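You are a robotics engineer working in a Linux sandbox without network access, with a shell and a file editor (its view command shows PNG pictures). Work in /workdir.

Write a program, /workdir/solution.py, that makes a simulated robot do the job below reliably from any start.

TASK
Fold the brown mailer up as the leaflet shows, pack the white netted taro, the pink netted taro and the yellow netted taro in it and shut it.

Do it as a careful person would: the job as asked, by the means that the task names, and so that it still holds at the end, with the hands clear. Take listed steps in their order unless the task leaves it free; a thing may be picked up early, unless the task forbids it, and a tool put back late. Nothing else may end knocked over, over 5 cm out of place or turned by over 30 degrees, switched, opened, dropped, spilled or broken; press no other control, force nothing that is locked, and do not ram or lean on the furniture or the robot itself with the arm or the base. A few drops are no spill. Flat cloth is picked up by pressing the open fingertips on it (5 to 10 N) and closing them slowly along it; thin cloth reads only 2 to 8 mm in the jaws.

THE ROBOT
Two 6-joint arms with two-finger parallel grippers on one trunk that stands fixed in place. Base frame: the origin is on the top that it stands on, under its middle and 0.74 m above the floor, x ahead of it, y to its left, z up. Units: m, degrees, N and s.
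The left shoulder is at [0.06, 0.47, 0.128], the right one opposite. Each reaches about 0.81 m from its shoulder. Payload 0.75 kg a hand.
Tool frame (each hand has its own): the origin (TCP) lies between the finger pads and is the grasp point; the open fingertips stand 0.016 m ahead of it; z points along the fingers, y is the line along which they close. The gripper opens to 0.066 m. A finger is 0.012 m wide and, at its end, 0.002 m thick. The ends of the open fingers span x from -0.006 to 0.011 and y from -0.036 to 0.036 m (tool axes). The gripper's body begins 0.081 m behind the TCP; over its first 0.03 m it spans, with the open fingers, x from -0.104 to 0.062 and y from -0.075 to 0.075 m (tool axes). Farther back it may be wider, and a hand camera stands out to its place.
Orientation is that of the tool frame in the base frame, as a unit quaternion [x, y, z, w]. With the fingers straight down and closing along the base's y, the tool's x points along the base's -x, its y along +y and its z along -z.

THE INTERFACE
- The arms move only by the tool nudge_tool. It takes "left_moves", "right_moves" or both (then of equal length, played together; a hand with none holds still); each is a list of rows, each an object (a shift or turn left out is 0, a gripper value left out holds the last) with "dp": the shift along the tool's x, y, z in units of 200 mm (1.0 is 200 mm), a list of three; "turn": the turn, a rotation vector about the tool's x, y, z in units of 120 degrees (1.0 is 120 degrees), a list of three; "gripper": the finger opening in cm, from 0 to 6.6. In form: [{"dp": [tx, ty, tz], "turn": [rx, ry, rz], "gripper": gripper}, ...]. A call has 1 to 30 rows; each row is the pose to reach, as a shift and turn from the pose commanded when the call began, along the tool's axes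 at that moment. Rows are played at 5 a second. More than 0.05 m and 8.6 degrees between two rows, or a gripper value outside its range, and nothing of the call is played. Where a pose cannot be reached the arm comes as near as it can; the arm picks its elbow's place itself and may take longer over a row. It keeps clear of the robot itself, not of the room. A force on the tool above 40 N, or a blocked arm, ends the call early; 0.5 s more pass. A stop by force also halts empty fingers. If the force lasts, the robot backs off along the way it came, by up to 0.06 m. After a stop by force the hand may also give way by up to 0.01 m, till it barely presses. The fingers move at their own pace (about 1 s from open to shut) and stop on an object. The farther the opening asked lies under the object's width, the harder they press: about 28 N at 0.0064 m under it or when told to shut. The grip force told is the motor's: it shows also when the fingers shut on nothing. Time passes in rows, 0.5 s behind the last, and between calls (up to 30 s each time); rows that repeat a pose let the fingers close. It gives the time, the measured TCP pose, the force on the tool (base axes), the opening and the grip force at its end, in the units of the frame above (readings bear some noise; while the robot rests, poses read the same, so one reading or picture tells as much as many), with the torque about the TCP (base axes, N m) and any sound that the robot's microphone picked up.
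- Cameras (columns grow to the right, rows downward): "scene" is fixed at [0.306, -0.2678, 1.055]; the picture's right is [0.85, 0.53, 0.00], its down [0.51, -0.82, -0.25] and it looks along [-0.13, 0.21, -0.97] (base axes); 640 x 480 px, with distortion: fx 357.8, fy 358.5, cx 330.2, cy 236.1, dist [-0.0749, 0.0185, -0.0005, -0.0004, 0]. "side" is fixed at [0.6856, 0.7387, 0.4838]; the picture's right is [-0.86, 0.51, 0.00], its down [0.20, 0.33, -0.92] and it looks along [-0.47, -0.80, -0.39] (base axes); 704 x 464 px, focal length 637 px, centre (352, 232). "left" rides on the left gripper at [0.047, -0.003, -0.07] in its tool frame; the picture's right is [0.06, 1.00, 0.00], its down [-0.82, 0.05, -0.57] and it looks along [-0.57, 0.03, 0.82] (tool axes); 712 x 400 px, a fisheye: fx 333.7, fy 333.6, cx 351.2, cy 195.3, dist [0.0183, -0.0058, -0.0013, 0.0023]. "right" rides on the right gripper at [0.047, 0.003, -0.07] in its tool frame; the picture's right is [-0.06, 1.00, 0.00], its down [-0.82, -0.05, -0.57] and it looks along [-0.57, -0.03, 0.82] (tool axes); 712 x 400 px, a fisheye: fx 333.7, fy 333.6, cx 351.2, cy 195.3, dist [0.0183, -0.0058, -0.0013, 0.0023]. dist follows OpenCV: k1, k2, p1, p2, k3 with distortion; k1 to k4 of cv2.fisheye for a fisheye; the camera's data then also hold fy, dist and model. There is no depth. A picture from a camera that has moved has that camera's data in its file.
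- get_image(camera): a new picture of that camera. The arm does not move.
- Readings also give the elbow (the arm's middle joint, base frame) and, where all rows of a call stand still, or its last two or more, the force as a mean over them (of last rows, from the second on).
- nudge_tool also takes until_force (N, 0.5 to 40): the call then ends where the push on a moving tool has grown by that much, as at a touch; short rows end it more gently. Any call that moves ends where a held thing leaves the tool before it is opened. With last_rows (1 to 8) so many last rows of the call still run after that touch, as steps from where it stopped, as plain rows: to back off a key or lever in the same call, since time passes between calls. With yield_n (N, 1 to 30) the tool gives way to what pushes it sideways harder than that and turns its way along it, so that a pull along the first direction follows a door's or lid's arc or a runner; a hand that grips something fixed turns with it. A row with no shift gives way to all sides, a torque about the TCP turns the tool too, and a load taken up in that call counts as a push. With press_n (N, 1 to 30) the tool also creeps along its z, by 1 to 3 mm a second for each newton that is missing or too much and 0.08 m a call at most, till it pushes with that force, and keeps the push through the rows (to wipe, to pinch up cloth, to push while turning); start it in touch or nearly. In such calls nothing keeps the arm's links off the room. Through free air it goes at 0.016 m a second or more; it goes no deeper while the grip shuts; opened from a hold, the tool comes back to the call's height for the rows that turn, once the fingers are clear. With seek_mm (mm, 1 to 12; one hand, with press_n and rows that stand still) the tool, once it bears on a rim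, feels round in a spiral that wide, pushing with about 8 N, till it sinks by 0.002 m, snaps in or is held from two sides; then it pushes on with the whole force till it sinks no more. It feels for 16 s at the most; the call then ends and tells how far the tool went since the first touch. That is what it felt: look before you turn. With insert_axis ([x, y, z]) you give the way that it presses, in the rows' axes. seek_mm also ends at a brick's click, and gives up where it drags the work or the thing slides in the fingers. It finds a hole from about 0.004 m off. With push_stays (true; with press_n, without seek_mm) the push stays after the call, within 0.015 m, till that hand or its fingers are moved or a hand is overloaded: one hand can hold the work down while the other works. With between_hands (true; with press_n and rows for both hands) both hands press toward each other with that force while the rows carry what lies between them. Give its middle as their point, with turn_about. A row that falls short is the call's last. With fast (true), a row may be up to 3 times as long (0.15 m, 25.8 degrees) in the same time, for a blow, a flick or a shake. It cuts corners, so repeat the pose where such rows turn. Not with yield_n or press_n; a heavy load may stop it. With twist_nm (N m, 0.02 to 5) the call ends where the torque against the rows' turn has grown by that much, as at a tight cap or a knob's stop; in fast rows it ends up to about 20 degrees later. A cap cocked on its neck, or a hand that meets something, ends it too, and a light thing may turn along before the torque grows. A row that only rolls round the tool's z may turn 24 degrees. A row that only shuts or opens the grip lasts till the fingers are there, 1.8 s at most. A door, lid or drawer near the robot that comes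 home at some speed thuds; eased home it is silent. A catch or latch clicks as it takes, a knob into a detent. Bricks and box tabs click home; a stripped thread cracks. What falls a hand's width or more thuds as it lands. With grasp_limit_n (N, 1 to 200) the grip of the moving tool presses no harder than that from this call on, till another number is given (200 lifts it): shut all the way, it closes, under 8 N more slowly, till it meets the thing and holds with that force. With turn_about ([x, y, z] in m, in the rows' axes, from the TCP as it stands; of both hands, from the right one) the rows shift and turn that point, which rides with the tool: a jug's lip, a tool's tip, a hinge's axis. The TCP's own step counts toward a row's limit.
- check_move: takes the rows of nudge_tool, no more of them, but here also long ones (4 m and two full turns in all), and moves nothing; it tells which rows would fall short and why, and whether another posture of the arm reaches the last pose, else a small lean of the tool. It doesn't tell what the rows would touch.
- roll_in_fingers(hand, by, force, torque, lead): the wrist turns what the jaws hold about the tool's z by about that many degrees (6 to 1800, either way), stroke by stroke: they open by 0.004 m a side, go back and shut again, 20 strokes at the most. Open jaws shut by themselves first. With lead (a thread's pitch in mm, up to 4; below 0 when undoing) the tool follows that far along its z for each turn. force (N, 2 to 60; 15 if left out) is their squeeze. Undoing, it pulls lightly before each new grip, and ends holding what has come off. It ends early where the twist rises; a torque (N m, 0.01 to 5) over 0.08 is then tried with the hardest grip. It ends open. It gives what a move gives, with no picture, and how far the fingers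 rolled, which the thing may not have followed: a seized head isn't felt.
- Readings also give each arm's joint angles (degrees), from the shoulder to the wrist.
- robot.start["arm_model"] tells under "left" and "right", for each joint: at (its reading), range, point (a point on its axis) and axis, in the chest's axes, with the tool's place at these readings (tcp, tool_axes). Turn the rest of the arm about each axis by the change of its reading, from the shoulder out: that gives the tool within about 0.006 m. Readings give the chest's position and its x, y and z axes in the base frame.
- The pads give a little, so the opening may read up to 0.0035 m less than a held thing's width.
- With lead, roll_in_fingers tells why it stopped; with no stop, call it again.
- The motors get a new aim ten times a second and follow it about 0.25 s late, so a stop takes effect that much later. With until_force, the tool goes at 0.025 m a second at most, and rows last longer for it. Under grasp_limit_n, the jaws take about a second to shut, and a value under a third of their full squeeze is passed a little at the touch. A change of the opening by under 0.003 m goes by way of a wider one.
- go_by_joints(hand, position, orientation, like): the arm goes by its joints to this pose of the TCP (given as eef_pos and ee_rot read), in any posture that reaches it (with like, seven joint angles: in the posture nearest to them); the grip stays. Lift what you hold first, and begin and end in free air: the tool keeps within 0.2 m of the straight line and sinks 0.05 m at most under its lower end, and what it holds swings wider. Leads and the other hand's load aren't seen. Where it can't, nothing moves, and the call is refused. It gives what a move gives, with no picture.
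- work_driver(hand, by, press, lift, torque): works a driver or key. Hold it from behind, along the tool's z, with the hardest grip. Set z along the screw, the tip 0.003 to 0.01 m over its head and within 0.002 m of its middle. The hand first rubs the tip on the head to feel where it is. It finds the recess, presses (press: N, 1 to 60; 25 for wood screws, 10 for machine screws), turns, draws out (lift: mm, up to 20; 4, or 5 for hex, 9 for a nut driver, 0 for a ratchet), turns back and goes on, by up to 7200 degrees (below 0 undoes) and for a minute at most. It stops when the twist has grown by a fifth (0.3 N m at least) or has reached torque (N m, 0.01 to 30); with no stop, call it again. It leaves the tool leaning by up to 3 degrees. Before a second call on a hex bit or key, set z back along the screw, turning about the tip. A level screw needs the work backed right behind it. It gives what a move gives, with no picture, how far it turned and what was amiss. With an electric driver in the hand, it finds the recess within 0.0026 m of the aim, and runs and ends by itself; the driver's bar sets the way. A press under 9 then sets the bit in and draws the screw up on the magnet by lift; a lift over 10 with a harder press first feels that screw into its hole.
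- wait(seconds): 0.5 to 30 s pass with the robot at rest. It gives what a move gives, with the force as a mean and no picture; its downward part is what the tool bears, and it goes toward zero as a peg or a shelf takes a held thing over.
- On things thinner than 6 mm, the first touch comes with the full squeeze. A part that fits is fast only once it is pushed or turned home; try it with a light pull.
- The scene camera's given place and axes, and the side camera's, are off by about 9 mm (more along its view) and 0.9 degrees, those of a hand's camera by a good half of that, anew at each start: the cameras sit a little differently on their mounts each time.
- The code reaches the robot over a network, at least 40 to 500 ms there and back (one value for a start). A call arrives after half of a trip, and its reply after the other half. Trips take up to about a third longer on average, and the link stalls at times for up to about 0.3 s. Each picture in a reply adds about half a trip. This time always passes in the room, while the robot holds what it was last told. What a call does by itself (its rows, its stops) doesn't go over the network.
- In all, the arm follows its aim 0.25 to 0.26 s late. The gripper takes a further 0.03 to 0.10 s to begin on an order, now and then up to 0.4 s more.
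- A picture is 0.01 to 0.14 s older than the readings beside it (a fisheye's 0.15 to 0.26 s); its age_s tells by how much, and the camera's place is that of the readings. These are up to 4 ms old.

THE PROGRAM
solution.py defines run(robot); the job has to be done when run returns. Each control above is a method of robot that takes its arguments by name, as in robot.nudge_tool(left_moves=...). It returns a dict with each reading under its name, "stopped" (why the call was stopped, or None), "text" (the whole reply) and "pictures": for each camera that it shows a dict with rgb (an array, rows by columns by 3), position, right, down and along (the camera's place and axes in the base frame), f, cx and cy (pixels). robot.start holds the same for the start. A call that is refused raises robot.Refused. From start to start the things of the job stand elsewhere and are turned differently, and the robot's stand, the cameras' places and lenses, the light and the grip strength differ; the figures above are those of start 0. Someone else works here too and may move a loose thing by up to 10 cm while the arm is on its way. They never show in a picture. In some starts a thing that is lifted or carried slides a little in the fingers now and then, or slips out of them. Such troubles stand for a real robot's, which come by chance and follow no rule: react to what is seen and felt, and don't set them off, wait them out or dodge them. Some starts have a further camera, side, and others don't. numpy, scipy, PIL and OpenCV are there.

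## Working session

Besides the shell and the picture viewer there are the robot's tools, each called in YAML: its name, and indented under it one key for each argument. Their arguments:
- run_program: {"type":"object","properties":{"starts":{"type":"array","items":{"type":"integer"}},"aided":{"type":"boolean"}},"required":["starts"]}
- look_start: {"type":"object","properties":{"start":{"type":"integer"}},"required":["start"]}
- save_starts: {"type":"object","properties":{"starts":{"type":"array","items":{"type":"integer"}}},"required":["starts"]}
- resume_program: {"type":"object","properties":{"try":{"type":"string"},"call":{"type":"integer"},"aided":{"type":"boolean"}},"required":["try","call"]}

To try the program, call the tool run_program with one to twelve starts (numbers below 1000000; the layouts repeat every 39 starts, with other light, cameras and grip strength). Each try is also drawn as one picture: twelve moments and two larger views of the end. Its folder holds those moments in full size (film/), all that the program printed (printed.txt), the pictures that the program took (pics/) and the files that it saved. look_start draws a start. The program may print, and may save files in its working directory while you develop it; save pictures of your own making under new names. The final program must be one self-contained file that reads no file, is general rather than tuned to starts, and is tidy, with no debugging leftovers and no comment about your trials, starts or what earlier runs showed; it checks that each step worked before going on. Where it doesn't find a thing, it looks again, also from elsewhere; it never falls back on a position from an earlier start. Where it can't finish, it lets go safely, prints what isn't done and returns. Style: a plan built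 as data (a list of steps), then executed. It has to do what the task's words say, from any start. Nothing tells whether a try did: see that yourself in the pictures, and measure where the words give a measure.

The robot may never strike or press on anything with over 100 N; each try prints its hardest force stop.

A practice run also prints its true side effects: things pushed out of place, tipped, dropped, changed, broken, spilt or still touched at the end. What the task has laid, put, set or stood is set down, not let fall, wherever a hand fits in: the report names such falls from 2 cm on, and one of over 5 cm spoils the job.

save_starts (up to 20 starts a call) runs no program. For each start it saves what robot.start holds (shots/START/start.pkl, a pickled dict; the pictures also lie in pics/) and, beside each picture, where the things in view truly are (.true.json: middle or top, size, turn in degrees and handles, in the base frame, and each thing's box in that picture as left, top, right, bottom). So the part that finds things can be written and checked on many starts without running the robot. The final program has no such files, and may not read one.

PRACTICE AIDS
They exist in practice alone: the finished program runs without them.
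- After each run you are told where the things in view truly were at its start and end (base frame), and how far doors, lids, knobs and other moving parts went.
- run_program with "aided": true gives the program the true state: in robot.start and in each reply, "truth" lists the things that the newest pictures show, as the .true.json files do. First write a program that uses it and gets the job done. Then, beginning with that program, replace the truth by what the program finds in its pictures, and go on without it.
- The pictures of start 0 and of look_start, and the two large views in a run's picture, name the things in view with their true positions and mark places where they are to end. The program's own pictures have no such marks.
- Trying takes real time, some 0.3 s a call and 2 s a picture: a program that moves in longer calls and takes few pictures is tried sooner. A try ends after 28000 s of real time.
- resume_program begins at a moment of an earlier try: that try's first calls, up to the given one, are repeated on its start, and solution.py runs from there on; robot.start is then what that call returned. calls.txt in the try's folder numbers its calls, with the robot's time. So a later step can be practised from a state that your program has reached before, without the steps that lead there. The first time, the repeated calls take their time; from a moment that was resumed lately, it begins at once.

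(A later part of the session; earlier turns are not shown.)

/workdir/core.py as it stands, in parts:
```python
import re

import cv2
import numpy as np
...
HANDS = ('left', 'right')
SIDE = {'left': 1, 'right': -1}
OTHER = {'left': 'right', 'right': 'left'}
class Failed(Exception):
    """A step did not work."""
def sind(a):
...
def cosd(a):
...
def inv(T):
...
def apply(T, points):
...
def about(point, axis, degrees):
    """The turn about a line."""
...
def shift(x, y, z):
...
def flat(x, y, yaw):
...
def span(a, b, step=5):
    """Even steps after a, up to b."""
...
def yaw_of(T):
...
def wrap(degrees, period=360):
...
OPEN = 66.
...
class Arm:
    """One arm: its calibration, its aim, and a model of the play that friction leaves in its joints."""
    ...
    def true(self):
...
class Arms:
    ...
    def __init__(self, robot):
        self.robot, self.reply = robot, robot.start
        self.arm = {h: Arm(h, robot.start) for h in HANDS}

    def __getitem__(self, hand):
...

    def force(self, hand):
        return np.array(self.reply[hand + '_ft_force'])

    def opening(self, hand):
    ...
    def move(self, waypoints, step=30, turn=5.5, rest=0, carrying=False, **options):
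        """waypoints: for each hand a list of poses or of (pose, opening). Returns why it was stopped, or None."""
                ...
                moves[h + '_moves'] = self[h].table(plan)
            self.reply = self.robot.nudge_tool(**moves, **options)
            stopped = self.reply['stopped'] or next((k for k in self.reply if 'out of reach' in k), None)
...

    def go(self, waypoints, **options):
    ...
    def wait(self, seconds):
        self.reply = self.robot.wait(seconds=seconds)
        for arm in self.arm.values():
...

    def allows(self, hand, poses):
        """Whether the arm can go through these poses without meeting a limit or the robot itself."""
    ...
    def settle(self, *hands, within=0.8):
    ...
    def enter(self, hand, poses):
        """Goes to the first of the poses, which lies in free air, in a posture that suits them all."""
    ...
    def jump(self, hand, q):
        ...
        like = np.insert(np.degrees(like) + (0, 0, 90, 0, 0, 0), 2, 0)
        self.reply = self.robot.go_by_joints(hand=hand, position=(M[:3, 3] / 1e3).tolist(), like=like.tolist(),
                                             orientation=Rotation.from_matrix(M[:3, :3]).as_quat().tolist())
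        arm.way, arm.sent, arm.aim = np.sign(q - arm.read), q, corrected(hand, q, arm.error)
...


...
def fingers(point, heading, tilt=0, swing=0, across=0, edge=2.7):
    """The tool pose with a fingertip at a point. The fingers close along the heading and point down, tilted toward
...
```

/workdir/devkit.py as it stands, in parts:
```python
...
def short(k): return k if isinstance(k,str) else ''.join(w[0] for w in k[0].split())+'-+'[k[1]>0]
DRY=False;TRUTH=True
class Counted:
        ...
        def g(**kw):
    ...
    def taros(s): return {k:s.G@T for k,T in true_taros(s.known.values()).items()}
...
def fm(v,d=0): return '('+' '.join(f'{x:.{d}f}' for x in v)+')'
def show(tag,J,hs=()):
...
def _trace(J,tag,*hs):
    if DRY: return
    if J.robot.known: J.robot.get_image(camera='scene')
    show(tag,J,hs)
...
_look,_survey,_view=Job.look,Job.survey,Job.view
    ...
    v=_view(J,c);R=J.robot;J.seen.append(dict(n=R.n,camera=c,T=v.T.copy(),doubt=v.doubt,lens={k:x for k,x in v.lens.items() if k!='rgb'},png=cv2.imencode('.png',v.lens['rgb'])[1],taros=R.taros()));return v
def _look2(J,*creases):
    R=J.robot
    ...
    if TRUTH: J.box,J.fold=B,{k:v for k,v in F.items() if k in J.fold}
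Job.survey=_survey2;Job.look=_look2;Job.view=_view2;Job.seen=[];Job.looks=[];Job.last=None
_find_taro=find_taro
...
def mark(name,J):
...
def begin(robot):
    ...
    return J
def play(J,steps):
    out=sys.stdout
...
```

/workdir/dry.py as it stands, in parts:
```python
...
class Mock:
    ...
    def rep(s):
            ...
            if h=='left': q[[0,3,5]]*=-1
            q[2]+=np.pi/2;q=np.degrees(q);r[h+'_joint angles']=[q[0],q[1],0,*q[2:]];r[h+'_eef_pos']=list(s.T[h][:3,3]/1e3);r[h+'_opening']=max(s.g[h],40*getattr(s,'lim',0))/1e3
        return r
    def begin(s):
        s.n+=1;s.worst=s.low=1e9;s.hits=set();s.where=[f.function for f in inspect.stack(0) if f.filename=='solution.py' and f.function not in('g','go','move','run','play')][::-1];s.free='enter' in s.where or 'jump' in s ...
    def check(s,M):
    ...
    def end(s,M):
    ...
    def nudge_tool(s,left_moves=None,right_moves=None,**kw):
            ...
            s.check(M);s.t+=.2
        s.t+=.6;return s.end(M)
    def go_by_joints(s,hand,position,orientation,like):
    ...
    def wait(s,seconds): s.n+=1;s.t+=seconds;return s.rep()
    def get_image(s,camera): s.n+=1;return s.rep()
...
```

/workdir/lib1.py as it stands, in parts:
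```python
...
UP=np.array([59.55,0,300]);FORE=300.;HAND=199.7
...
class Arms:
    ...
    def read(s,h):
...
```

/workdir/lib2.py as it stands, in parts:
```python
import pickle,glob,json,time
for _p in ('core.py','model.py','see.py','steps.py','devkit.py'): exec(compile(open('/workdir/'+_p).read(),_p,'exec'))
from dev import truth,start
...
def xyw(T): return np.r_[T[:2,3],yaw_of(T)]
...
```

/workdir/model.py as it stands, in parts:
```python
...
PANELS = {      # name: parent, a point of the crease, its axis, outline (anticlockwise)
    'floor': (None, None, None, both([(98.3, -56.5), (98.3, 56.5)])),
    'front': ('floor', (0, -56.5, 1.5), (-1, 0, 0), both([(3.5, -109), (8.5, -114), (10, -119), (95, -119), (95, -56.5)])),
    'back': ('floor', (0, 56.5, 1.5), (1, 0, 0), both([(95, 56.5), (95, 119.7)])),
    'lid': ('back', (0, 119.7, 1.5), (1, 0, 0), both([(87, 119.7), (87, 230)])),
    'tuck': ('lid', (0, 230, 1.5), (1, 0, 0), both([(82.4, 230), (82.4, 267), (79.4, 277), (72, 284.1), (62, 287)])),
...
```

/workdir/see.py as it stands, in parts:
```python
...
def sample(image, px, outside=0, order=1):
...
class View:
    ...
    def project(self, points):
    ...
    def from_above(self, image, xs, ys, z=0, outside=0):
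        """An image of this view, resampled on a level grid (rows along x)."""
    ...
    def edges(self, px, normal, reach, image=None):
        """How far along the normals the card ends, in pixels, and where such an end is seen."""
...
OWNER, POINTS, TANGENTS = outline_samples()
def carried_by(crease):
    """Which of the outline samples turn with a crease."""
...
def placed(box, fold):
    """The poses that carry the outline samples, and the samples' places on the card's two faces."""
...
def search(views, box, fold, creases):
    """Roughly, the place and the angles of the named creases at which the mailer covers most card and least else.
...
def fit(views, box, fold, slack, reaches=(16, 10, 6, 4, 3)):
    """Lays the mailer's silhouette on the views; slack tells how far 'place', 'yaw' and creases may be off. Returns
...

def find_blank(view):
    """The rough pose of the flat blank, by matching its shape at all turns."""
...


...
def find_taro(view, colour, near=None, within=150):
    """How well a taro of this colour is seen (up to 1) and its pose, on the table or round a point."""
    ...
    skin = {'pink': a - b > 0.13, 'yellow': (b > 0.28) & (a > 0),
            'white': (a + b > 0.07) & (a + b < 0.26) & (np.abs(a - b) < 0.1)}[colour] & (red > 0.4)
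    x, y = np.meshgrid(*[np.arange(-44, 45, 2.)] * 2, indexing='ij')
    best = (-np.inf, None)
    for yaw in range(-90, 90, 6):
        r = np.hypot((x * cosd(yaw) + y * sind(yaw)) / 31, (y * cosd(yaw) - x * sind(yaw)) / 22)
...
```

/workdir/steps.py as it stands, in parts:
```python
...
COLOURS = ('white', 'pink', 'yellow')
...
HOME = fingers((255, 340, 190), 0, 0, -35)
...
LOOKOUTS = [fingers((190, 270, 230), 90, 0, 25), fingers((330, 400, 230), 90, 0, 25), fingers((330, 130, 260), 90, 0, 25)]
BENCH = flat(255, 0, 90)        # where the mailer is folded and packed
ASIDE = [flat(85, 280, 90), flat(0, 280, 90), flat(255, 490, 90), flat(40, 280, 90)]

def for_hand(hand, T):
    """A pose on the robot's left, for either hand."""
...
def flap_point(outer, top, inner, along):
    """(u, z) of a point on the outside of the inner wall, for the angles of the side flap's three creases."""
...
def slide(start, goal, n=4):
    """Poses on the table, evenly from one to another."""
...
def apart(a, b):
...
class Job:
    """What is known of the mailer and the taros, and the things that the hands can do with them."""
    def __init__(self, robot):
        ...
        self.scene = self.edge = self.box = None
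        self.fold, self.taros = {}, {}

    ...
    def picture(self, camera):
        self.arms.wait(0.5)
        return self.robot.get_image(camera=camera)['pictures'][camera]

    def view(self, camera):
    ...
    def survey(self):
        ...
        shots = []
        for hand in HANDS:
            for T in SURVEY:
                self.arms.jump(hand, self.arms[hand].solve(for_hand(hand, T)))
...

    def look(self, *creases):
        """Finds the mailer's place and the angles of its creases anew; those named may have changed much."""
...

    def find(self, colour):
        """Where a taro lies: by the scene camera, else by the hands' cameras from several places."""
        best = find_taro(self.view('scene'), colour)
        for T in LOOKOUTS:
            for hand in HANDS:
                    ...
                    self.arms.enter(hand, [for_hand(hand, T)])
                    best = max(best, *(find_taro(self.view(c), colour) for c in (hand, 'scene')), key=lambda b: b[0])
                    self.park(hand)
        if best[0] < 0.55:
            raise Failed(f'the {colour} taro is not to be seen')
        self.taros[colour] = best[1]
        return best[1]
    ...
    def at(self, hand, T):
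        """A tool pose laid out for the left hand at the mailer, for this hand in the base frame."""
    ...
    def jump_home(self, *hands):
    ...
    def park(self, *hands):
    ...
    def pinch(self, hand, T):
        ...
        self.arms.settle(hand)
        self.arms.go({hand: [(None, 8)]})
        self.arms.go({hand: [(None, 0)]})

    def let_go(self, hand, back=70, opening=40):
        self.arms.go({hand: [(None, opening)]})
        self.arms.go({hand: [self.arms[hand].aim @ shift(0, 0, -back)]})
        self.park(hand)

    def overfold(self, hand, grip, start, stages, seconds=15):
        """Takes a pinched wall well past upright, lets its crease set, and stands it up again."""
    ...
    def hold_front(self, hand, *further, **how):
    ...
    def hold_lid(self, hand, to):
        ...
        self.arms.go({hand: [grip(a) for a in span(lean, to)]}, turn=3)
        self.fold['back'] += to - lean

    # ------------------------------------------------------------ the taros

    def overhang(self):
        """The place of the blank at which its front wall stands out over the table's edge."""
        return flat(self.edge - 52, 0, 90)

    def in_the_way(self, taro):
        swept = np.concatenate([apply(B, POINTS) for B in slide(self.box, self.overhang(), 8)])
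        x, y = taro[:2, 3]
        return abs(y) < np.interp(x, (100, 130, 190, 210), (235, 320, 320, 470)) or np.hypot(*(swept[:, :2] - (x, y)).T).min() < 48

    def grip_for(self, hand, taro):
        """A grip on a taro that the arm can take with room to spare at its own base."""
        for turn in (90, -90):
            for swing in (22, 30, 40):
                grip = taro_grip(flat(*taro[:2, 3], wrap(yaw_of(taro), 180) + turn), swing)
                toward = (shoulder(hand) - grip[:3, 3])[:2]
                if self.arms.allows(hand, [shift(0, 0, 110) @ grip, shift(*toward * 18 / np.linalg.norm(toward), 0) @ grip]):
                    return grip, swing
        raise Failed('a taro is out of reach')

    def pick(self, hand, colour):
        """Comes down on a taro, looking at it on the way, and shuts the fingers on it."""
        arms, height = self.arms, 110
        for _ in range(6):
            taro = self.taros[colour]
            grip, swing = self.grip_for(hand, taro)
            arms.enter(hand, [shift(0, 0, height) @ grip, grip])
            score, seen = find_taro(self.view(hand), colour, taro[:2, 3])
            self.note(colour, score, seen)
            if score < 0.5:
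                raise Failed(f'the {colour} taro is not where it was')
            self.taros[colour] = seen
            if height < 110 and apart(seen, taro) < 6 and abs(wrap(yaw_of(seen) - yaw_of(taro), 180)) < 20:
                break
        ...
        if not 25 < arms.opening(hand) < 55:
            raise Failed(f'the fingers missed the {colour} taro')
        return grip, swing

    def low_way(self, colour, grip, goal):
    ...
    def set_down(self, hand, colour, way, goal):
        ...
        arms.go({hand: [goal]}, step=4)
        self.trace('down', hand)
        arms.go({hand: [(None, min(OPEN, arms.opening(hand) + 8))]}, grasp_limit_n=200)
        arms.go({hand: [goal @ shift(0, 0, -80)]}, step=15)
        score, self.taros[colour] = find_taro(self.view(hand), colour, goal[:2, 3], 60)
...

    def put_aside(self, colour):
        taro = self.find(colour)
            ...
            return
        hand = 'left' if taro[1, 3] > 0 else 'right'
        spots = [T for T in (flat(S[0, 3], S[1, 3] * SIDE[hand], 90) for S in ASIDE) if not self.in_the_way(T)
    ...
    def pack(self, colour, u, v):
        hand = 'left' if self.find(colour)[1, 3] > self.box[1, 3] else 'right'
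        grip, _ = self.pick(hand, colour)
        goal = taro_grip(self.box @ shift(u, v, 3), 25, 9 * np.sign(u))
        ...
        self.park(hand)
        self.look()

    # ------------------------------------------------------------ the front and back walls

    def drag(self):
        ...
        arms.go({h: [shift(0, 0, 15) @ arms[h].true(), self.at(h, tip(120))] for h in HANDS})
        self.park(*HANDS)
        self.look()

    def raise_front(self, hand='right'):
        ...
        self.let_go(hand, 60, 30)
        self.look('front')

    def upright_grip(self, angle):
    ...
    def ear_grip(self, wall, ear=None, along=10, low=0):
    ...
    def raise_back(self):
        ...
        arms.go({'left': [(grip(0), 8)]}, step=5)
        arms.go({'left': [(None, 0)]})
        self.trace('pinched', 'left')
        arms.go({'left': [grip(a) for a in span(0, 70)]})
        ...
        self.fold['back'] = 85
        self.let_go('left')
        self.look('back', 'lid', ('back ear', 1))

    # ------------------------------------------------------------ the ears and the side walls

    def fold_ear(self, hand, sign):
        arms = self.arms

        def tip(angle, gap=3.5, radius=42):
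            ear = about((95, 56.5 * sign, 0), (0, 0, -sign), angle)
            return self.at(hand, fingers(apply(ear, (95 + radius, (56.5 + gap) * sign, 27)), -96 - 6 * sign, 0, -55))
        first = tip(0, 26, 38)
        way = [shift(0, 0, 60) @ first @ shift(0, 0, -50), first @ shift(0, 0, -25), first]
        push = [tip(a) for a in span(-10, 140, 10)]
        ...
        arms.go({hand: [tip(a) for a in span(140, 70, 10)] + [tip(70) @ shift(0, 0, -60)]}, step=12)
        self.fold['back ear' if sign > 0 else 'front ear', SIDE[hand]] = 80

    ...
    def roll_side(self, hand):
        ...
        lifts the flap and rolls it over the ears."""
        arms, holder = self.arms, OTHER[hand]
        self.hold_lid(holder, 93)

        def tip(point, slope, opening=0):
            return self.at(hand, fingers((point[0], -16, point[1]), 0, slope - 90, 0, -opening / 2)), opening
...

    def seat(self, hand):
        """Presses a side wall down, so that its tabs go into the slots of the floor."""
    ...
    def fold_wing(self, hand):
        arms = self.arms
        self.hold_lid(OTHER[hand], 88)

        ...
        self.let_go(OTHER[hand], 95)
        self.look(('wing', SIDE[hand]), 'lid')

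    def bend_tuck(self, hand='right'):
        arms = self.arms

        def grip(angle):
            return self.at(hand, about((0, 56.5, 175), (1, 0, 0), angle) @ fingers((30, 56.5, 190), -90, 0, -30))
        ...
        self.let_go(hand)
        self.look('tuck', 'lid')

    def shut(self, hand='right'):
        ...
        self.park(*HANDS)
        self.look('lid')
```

```bash
cd /workdir && python - <<'EOF'
def sub(s,a,b,n=1):
    assert s.count(a)>=1,a
    return s.replace(a,b) if n==0 else s.replace(a,b,n)
# ---- core
s=open('core.py').read()
s=sub(s,'import re\n','import re\nfrom collections import namedtuple\n')
s=sub(s,'''        self.robot, self.reply = robot, robot.start
        self.arm = {h: Arm(h, robot.start) for h in HANDS}
''','''        self.robot, self.reply, self.clicks = robot, robot.start, 0
        self.arm = {h: Arm(h, robot.start) for h in HANDS}
''')
s=sub(s,'''    def force(self, hand):''','''    def call(self, control, **arguments):
        """Calls one of the robot's controls, and counts the clicks that are heard meanwhile."""
        reply = getattr(self.robot, control)(**arguments)
        self.clicks += sum(line.count('click') for line in reply['text'].splitlines() if line.startswith('heard'))
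        return reply

    def force(self, hand):''')
s=sub(s,"self.robot.nudge_tool(**moves, **options)","self.call('nudge_tool', **moves, **options)")
s=sub(s,"self.robot.wait(seconds=seconds)","self.call('wait', seconds=seconds)")
s=sub(s,'''self.robot.go_by_joints(hand=hand, position=(M[:3, 3] / 1e3).tolist(), like=like.tolist(),
                                             orientation''','''self.call('go_by_joints', hand=hand, position=(M[:3, 3] / 1e3).tolist(), like=like.tolist(),
                               orientation''')
open('core.py','w').write(s)
# ---- see
s=open('see.py').read()
s=sub(s,'''def find_blank(view):''','''def ear_angle(view, box, fold, ear):
    """An ear stands before other card, so it is found by the contrast at its edges."""
    down, right = np.gradient(np.log(view.rgb[..., 0]))
    free = carried_by(ear) & (np.abs(POINTS[:, 0]) > 100)

    def contrast(angle):
        M, faces = placed(box, {**fold, ear: angle})
        px = view.project(faces[:, free])
        along = view.project(faces[:, free] + np.einsum('nij,nj->ni', M[free, :3, :3], TANGENTS[free])) - px
        a, b = np.moveaxis(along, -1, 0) / np.linalg.norm(along, axis=-1)
        x, y = sample(right, px), sample(down, px)
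        return (np.abs(x * b - y * a) - np.abs(x * a + y * b)).max(0).clip(0, 0.04).mean()
    return max(range(-25, 110, 2), key=contrast)


def find_blank(view):''')
s=sub(s,'''[colour] & (red > 0.4)
''','''[colour] & (red > 0.4)
    if colour == 'white':
        skin &= view.from_above((view.lens['rgb'].max(2) > 250) * 1., xs, ys, 19) < 0.9
''')
open('see.py','w').write(s)
# ---- steps
s=open('steps.py').read()
s=sub(s,"BENCH = flat(255, 0, 90) ","BENCH = flat(245, 0, 90) ")
s=sub(s,"self.fold, self.taros = {}, {}","""self.fold, self.locked = {name: 0 for name in PANELS if name != 'floor'}, set()
        self.taros, self.missed, self.carried = {}, set(), None""")
s=sub(s,"self.robot.get_image(camera=camera)","self.arms.call('get_image', camera=camera)")
a=s.index("    def look(self");b=s.index("    def find(self")
s=s[:a]+'''    def look(self, *creases, hands=HANDS):
        """Finds the mailer's place and the angles of its creases anew; those named may be anywhere."""
        views = {camera: self.view(camera) for camera in ('scene', *hands)}
        ears = [name for name in creases if 'ear' in name[0]]
        box, fold = search(list(views.values()), self.box, self.fold, [name for name in creases if name not in ears])
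        slack = {'place': 8, 'yaw': 3, **{name: 10 if name in creases else 2 for name in fold if name not in self.locked}}
        box, fold, share, _ = fit(list(views.values()), box, fold, slack, (8, 5, 3))
        if share < 0.4:
            raise Failed('the mailer does not look as it should')
        for ear in ears:
            fold[ear] = ear_angle(views['left' if ear[1] > 0 else 'right'], box, fold, ear)
        self.box, self.fold = box, fold

'''+s[b:]
s=sub(s,'''        best = find_taro(self.view('scene'), colour)
''','''        def sight(camera):
            score, taro = find_taro(self.view(camera), colour)
            return score * (0.7 if camera == 'scene' and colour in self.missed else 1), taro
        best = sight('scene')
''')
s=sub(s,"best = max(best, *(find_taro(self.view(c), colour) for c in (hand, 'scene')), key=lambda b: b[0])","best = max(best, sight(hand), sight('scene'), key=lambda b: b[0])")
s=sub(s,'''        self.arms.go({hand: [(None, 8)]})
        self.arms.go({hand: [(None, 0)]})
''','''        self.arms.go({hand: [(None, 8)]})
        self.grip_card(hand)

    def grip_card(self, hand):
        self.arms.go({hand: [(None, 0)]})
        if not 0.8 < self.arms.opening(hand) < 5:
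            raise Failed(f'the {hand} hand did not get hold of the card')
''')
s=sub(s,'''        self.fold['back'] += to - lean
''','''        self.fold['back'] += to - lean
        self.look(hands=[OTHER[hand]])

    def lies_at(self, place, within=12, turn=5):
        return apart(self.box, place) < within and abs(wrap(yaw_of(self.box) - yaw_of(place))) < turn

    def centre(self):
        """Slides the mailer back to its place by its front wall, if it has strayed."""
        if not self.lies_at(BENCH):
            self.hold_front('right', swing=-8, height=44)
            grip = inv(self.box) @ self.arms['right'].aim
            self.arms.go({'right': [B @ grip for B in slide(self.box, BENCH)]}, step=10, turn=3)
            self.box = BENCH
            self.let_go('right')
            self.look()

    def recover(self):
        """After a failure: puts back what is carried, opens the hands and takes them away."""
        arms = self.arms
        for hand in sorted(HANDS, key=lambda h: arms[h].true()[2, 3]):
            arms[hand].pressing = False
            if self.carried and self.carried[0] == hand and arms.opening(hand) > 25:
                here, there = arms[hand].aim, self.carried[1]
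                arms.move({hand: [shift(0, 0, max(0, 100 - T[2, 3])) @ T for T in (here, there)] + [there]}, step=15)
            if apart(arms[hand].aim, for_hand(hand, HOME)) > 5:
                arms.move({hand: [(None, min(OPEN, arms.opening(hand) + 14))]}, grasp_limit_n=200)
                clear = arms[hand].aim @ shift(0, 0, -60)
                for T in (clear, shift(0, 0, max(0, 150 - clear[2, 3])) @ clear):
                    if arms.allows(hand, [T]):
                        arms.move({hand: [T]}, step=15)
                try:
                    self.park(hand)
                except Failed:
                    self.jump_home(hand)
        self.carried = None
''')
s=sub(s,'''            if score < 0.5:
                raise Failed(f'the {colour} taro is not where it was')''','''            if score < 0.5:
                self.missed.add(colour)
                raise Failed(f'the {colour} taro is not where it was')''')
s=sub(s,'''            raise Failed(f'the fingers missed the {colour} taro')
''','''            raise Failed(f'the fingers missed the {colour} taro')
        self.carried = hand, grip
''')
s=sub(s,'''        self.trace('down', hand)
''','''        self.trace('down', hand)
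        self.carried = None
''')
a=s.index("    def put_aside(self");b=s.index("        hand = 'left' if taro[1, 3] > 0")
s=s[:a]+'''    def is_clear(self, colour):
        return not self.in_the_way(self.taros[colour])

    def is_packed(self, colour):
        u, v = (inv(self.box) @ self.taros[colour])[:2, 3]
        return abs(u) < 80 and abs(v) < 45

    def put_aside(self, colour):
        taro = self.find(colour)
        if self.is_clear(colour):
            return
'''+s[b:]
s=sub(s,'''        hand = 'left' if self.find(colour)[1, 3] > self.box[1, 3] else 'right'
''','''        self.centre()
        hand = 'left' if self.find(colour)[1, 3] > self.box[1, 3] else 'right'
        if self.is_packed(colour):
            return
''')
s=sub(s,'''        self.park(hand)
        self.look()

    # ------------------------------------------------------------ the front''','''        self.park(hand)

    # ------------------------------------------------------------ the front''')
s=sub(s,"        self.look()\n        for hand in HANDS:\n            arms.enter(hand, [self.at(hand, tip(120))","        for hand in HANDS:\n            arms.enter(hand, [self.at(hand, tip(120))")
s=sub(s,"tip(-1)","tip(-4)",0)
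s=sub(s,"        self.park(*HANDS)\n        self.look()\n","        self.park(*HANDS)\n")
s=sub(s,'''        arms.go({hand: [(None, 0)]})
        arms.go({hand: [grip(a) for a in span(20, 136)]})''','''        self.grip_card(hand)
        arms.go({hand: [grip(a) for a in span(20, 136)]})''')
s=sub(s,"        self.look('front')\n","",0)
s=sub(s,"        arms.go({'left': [(None, 0)]})\n        self.trace('pinched'","        self.grip_card('left')\n        self.trace('pinched'")
s=sub(s,'''        self.let_go('left')
        self.look('back', 'lid', ('back ear', 1))
''','''        self.let_go('left')

    def set_back(self):
        """Overfolds the back wall once more."""
        self.centre()
        self.hold_lid('right', 85)
        grip = self.ear_grip(85)
        self.arms.enter('left', [grip @ shift(0, 0, -90), grip] + [self.ear_grip(a) for a in span(85, 160, 20)])
        self.pinch('left', grip)
        self.let_go('right', 95)
        self.overfold('left', self.ear_grip, 85, (142, 150, 159), 25)
        self.let_go('left')
''')
s=sub(s,'''    def fold_ear(self, hand, sign):
        arms = self.arms
''','''    def fold_ear(self, hand, ear):
        """One hand holds the ear's wall; a fingertip of the other sweeps the ear well inward."""
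        arms, sign = self.arms, 1 if ear == 'back ear' else -1
        self.centre()
        if sign > 0:
            self.hold_lid(OTHER[hand], 90)
        else:
            self.hold_front(OTHER[hand])
''')
s=sub(s,'''            ear = about((95, 56.5 * sign, 0), (0, 0, -sign), angle)
            return self.at(hand, fingers(apply(ear, (95''','''            turn = about((95, 56.5 * sign, 0), (0, 0, -sign), angle)
            return self.at(hand, fingers(apply(turn, (95''')
a=s.index("        self.fold['back ear' if sign");b=s.index("    def seat(self")
s=s[:a]+'''        self.fold[ear, SIDE[hand]] = 80
        self.park(hand)
        self.let_go(OTHER[hand], 95)

    def roll_side(self, hand):
        """The other hand holds the lid and tips the mailer, so that a finger gets under the side flap; that finger
        lifts the flap and rolls it over the ears. A flap that has sprung back is caught between the open fingers."""
        arms, holder, side = self.arms, OTHER[hand], SIDE[hand]
        self.centre()
        self.hold_lid(holder, 93)

        def tip(point, slope, opening=0, finger=-1):
            return self.at(hand, fingers((point[0], -16, point[1]), 0, slope - 90, 0, finger * opening / 2)), opening

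        def roll(total):
            top = np.interp(total, (20, 100, 150, 175), (10, 85, 85, 72))
            point = flap_point(90, top, total - top, np.interp(total, (20, 105, 145), (38, 42, 54)))
            slope = np.interp(total, (20, 60, 100, 150), (50, 46, 58, 90))
            return tip(point, slope, min(OPEN, (np.interp(total, (130, 170), (104, 101.5)) - point[0]) / sind(slope)))
        if self.fold['outer', side] < 25:
            way = [tip((255, 90), 40), tip((255, 20), 40), tip((208, 20), 40)]
            rise = [tip(flap_point(a, 10, 10, 38), np.interp(a, (20, 60), (40, 50)), np.interp(a, (45, 90), (0, OPEN)))
                    for a in span(5, 90, 5)] + [roll(a) for a in span(20, 100, 8)]
            tipped = 9
        else:
            way = [tip((210, 90), 30, OPEN, 1), tip((200, 22), 30, OPEN, 1), tip((150, 22), 30, OPEN, 1)]
            rise = [tip((99.8 + 55 * cosd(a), 1.5 + 55 * sind(a)), np.interp(a, (45, 90), (30, 50)), OPEN, 1) for a in span(30, 90)]
            tipped = 0
        down = [roll(a) for a in span(92, 156, 8)], [roll(a) for a in span(156, 180, 8)]
        arms.enter(hand, [T for T, _ in way + rise + down[0] + down[1]])
        held = arms[holder].aim
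        arms.go({holder: [self.box @ about((-98 * side, 0, 0), (0, -side, 0), tipped) @ inv(self.box) @ held]}, turn=2)
        arms.go({hand: way[:2]})
        arms.settle(hand)
        arms.go({hand: way[2:]}, step=8)
        self.trace('under', hand)
        arms.go({holder: [held], hand: rise[:1]}, turn=2, step=8)
        arms.go({hand: rise[1:] + down[0]}, step=8)
        arms.wait(VAR.get('dwell', 8))
        self.trace('dwelt', hand)
        arms.clicks = 0
        arms.go({hand: down[1]}, step=8)
        self.trace('rolled', hand)
        self.latch(hand)
        clear = shift(0, 0, 110 - arms[hand].aim[2, 3]) @ arms[hand].aim
        arms.go({hand: [clear, shift(0, 70 * side, 10) @ clear]}, step=15)
        self.fold.update({(name, side): angle for name, angle in LATCHED.items()})
        if arms.clicks:
            self.locked |= {(name, side) for name in ('front ear', 'back ear')}
            self.seat(hand)
        self.park(hand)
        self.let_go(holder, 95)

    def latch(self, hand):
        """Squeezes a rolled side wall and strokes it down till its tabs click into the floor."""
        arms, start = self.arms, self.arms[hand].aim
        for squeeze in VAR.get('squeeze', (10, 15, 20)):
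            arms.go({hand: [start]}, step=3)
            arms.go({hand: [(None, 0)]}, grasp_limit_n=squeeze)
            self.trace('squeezed', hand)
            arms[hand].pressing = True
            for depth in (3, 6, 9, 12):
                if not arms.clicks and arms.force(hand)[2] < 26:
                    arms.go({hand: [shift(0, 0, -depth) @ start]}, step=1.5)
                    arms.wait(3)
                    self.trace('stroke', hand)
            arms.wait(6)
            arms.go({hand: [shift(0, 0, -2) @ start]}, step=3)
            arms[hand].pressing = False
            if arms.clicks:
                break
            arms.go({hand: [(None, 12)]})
        arms.go({hand: [(None, 30)]}, grasp_limit_n=200)
        self.trace('opened', hand)

'''+s[b:]
s=sub(s,"ASIDE = [","LATCHED = {'front ear': 90, 'back ear': 90, 'outer': 90, 'top': 81, 'inner': 99}\nASIDE = [")
s=sub(s,"        self.hold_lid(OTHER[hand], 88)","        self.centre()\n        self.hold_lid(OTHER[hand], 88)")
s=sub(s,"        self.look(('wing', SIDE[hand]), 'lid')\n","")
s=sub(s,"        self.look('tuck', 'lid')\n","")
s=sub(s,"        self.look('lid')\n","")
s=sub(s,'''    def bend_tuck(self, hand='right'):
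        arms = self.arms
''','''    def bend_tuck(self, hand='right'):
        arms = self.arms
        self.centre()
''')
s=sub(s,'''        arms, holder = self.arms, OTHER[hand]

        def straddle''','''        arms, holder = self.arms, OTHER[hand]
        self.centre()

        def straddle''')
open('steps.py','w').write(s)
open('plan.py','w').write('''

# ---------------------------------------------------------------- the plan
# A step's creases are looked for after it; done tells from what was last seen whether it has worked.

Step = namedtuple('Step', 'what act arguments creases done')
ATTEMPTS = 4


def folding(what, act, arguments, crease, least, *others):
    return Step(what, act, arguments, (crease, *others), lambda job, *_: job.fold[crease] >= least)


PLAN = [
    Step('find the flat mailer', Job.survey, (), (), lambda job: job.box is not None),
    *[Step(f'find the {c} taro', Job.find, (c,), (), lambda job, c: c in job.taros) for c in COLOURS],
    *[Step(f'move the {c} taro out of the way', Job.put_aside, (c,), (), Job.is_clear) for c in COLOURS],
    Step("slide the mailer to the table's edge", Job.drag, (), (), Job.overhangs),
    folding('fold up the front wall', Job.raise_front, (), 'front', 50),
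    folding('make the front wall stay upright', Job.set_front, (), 'front', 84),
    folding('fold up the back wall', Job.raise_back, (), 'back', 45),
    folding('make the back wall stay upright', Job.set_back, (), 'back', 80),
    *[folding(f'fold in the {hand} {ear}', Job.fold_ear, (hand, ear), (ear, SIDE[hand]), 68)
      for ear in ('back ear', 'front ear') for hand in HANDS],
    *[folding(f'roll over and lock the {hand} side wall', Job.roll_side, (hand,), ('outer', SIDE[hand]), 78,
              ('top', SIDE[hand]), ('inner', SIDE[hand])) for hand in HANDS[::-1]],
    *[Step(f'pack the {c} taro', Job.pack, (c, *spot), (), lambda job, c, *_: job.is_packed(c))
      for c, spot in zip(COLOURS, ((-45, -6), (0, 19), (45, -6)))],
    *[folding(f'fold in the {hand} wing of the lid', Job.fold_wing, (hand,), ('wing', SIDE[hand]), 68) for hand in HANDS[::-1]],
    folding('bend the tuck flap', Job.bend_tuck, (), 'tuck', 42),
    folding('shut the lid', Job.shut, (), 'lid', 84, ('wing', 1), ('wing', -1)),
]


def carry_out(job, step):
    """Tries a step till it is seen to have worked."""
    for _ in range(ATTEMPTS):
        if step.done(job, *step.arguments):
            return True
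        for part in (lambda: step.act(job, *step.arguments), job.recover, lambda: job.box is None or job.look(*step.creases)):
            try:
                part()
            except (Failed, job.robot.Refused) as trouble:
                print(f'Trouble in "{step.what}": {trouble}')
    return step.done(job, *step.arguments)


def run(robot):
    job = Job(robot)
    for number, step in enumerate(PLAN):
        if not carry_out(job, step):
            print('Not done: ' + '; '.join(rest.what for rest in PLAN[number:]))
            return
    print('The mailer is folded, packed and shut.')
''')
s=open('steps.py').read()
s=sub(s,'''    def in_the_way(self''','''    def overhangs(self):
        u, v, _ = apply(inv(self.overhang()), self.box[:3, 3])
        return abs(u) < 25 and abs(v) < 10 and self.lies_at(self.overhang(), 30)

    def in_the_way(self''')
open('steps.py','w').write(s)
# ---- devkit
s=open('devkit.py').read()
s=sub(s,"DRY=False;TRUTH=True","DRY=False;TRUTH=False;VAR={}")
s=sub(s,"J.robot.get_image(camera='scene')","J.arms.call('get_image',camera='scene')")
a=s.index("def _look2");b=s.index("Job.survey=")
s=s[:a]+'''def _look2(J,*creases,**kw):
    R=J.robot
    if DRY: return
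    guess=J.box,dict(J.fold);k=len(J.seen)
    try: _look(J,*creases,**kw)
    finally:
        B,F=(R.box(),R.fold()) if R.known else (None,None);J.looks.append(dict(n=R.n,views=list(range(k,len(J.seen))),guess=guess,creases=creases,locked=set(J.locked),box=B,fold=F,got=(J.box,dict(J.fold))))
    if not R.known: print(f'[look #{R.n}]',fm(xyw(J.box)),' '.join(f'{short(k)}={J.fold[k]:.0f}' for k in creases));return
    show('look '+fm(xyw(B))+''.join(f' !{short(k)}{J.fold.get(k,0)-F[k]:+.0f}' for k in F if abs(J.fold.get(k,0)-F[k])>(3 if k in('front','back','lid') else 7)),J)
    if TRUTH: J.box,J.fold=B,{**J.fold,**F}
'''+s[b:]
a=s.index("def play(")
s=s[:a]+'''def play(J,first=0,last=99):
    out=sys.stdout
    if not DRY: sys.stdout=open('log.txt','w',buffering=1)
    try:
        for k,step in list(enumerate(PLAN))[first:last+1]:
            print('==',k,step.what)
            def act(*a):
                try: step.act(*a)
                except Exception as e: print('EXC',repr(e)[:60],[f'{f.name}:{f.lineno}' for f in traceback.extract_tb(e.__traceback__)][1:5],file=sys.stderr if DRY else sys.stdout);raise
            if not carry_out(J,step._replace(act=act)): print('GAVE UP',k,file=sys.stderr if DRY else sys.stdout);break
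            mark(k,J)
        else: print('ALL DONE')
    except Exception as e:
        print('CRASH',repr(e)[:200],[f'{f.name}:{f.lineno}' for f in traceback.extract_tb(e.__traceback__)][1:6],file=sys.stderr if DRY else sys.stdout)
    if J.robot.known and not DRY: print('END',{short(k):round(v) for k,v in J.robot.fold().items()},[fm(xyw(inv(J.robot.box())@T)) for T in J.robot.taros().values()])
    sys.stdout=out;pickle.dump((J.seen,J.looks),open('seen.pkl','wb'))
def pick_var(robot,options):
    VAR.update(options[int(abs(robot.start['left_eef_pos'][0])*1e4)%len(options)]);print(VAR)
'''
open('devkit.py','w').write(s)
for f in ('mk.py','lib2.py'):
    s=open(f).read();s=sub(s,"'steps.py','devkit.py'","'steps.py','plan.py','devkit.py'");open(f,'w').write(s)
s=open('dry.py').read()
s=sub(s,"max(s.g[h],40*getattr(s,'lim',0))","max(s.g[h],2,40*getattr(s,'lim',0))")
s=sub(s,"not in('g','go','move','run','play')","not in('g','go','move','run','play','call','act','carry_out','<lambda>')")
s=sub(s,"s.t+=.6;return s.end(M)","s.t+=.6;r=s.end(M);r['text']='heard: click' if 'latch' in s.where else '';return r")
open('dry.py','w').write(s)
EOF
cat > e19.py <<'EOF'
def run(robot):
    pick_var(robot,[dict(dwell=8,squeeze=(10,15,20)),dict(dwell=.5,squeeze=(10,15,20)),dict(dwell=8,squeeze=(15,8,20))])
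    play(begin(robot))
EOF
python mk.py e19.py && OMP_NUM_THREADS=1 timeout 500 python dry.py 19 2>&1 | cut -c1-170 | grep -v '^jump' | tail -40
```

```text
!! 109 raise_front apart 464 low -49 
!! 110 raise_front apart 464 low -47 
!! 111 raise_front>grip_card apart 467 low -39 
!! 112 raise_front apart 435 low -30 
!! 128 set_front>overfold apart 297 low 7 {('right', 'back')}
!! 252 roll_side apart 81 low 42 {('right', ('wing', -1))}
!! 253 roll_side apart 19 low 85 {('right', ('wing', -1))}
!! 261 roll_side apart 23 low 106 {('right', ('wing', -1)), ('right', 'lid'), ('right', 'tuck')}
!! 288 roll_side apart 81 low 42 {('left', ('wing', 1))}
!! 289 roll_side apart 19 low 85 {('left', ('wing', 1))}
!! 297 roll_side apart 23 low 106 {('left', ('wing', 1)), ('left', 'lid'), ('left', 'tuck')}
!! 412 shut apart 208 low 177 {('right', 'tuck')}
!! 424 shut apart 60 low 140 {('right', 'tuck')}
!! 425 shut apart 54 low 132 {('right', 'lid'), ('right', 'tuck')}
!! 426 shut apart 53 low 128 {('right', 'lid'), ('right', 'tuck')}
dry ok 435 calls 932 s
```

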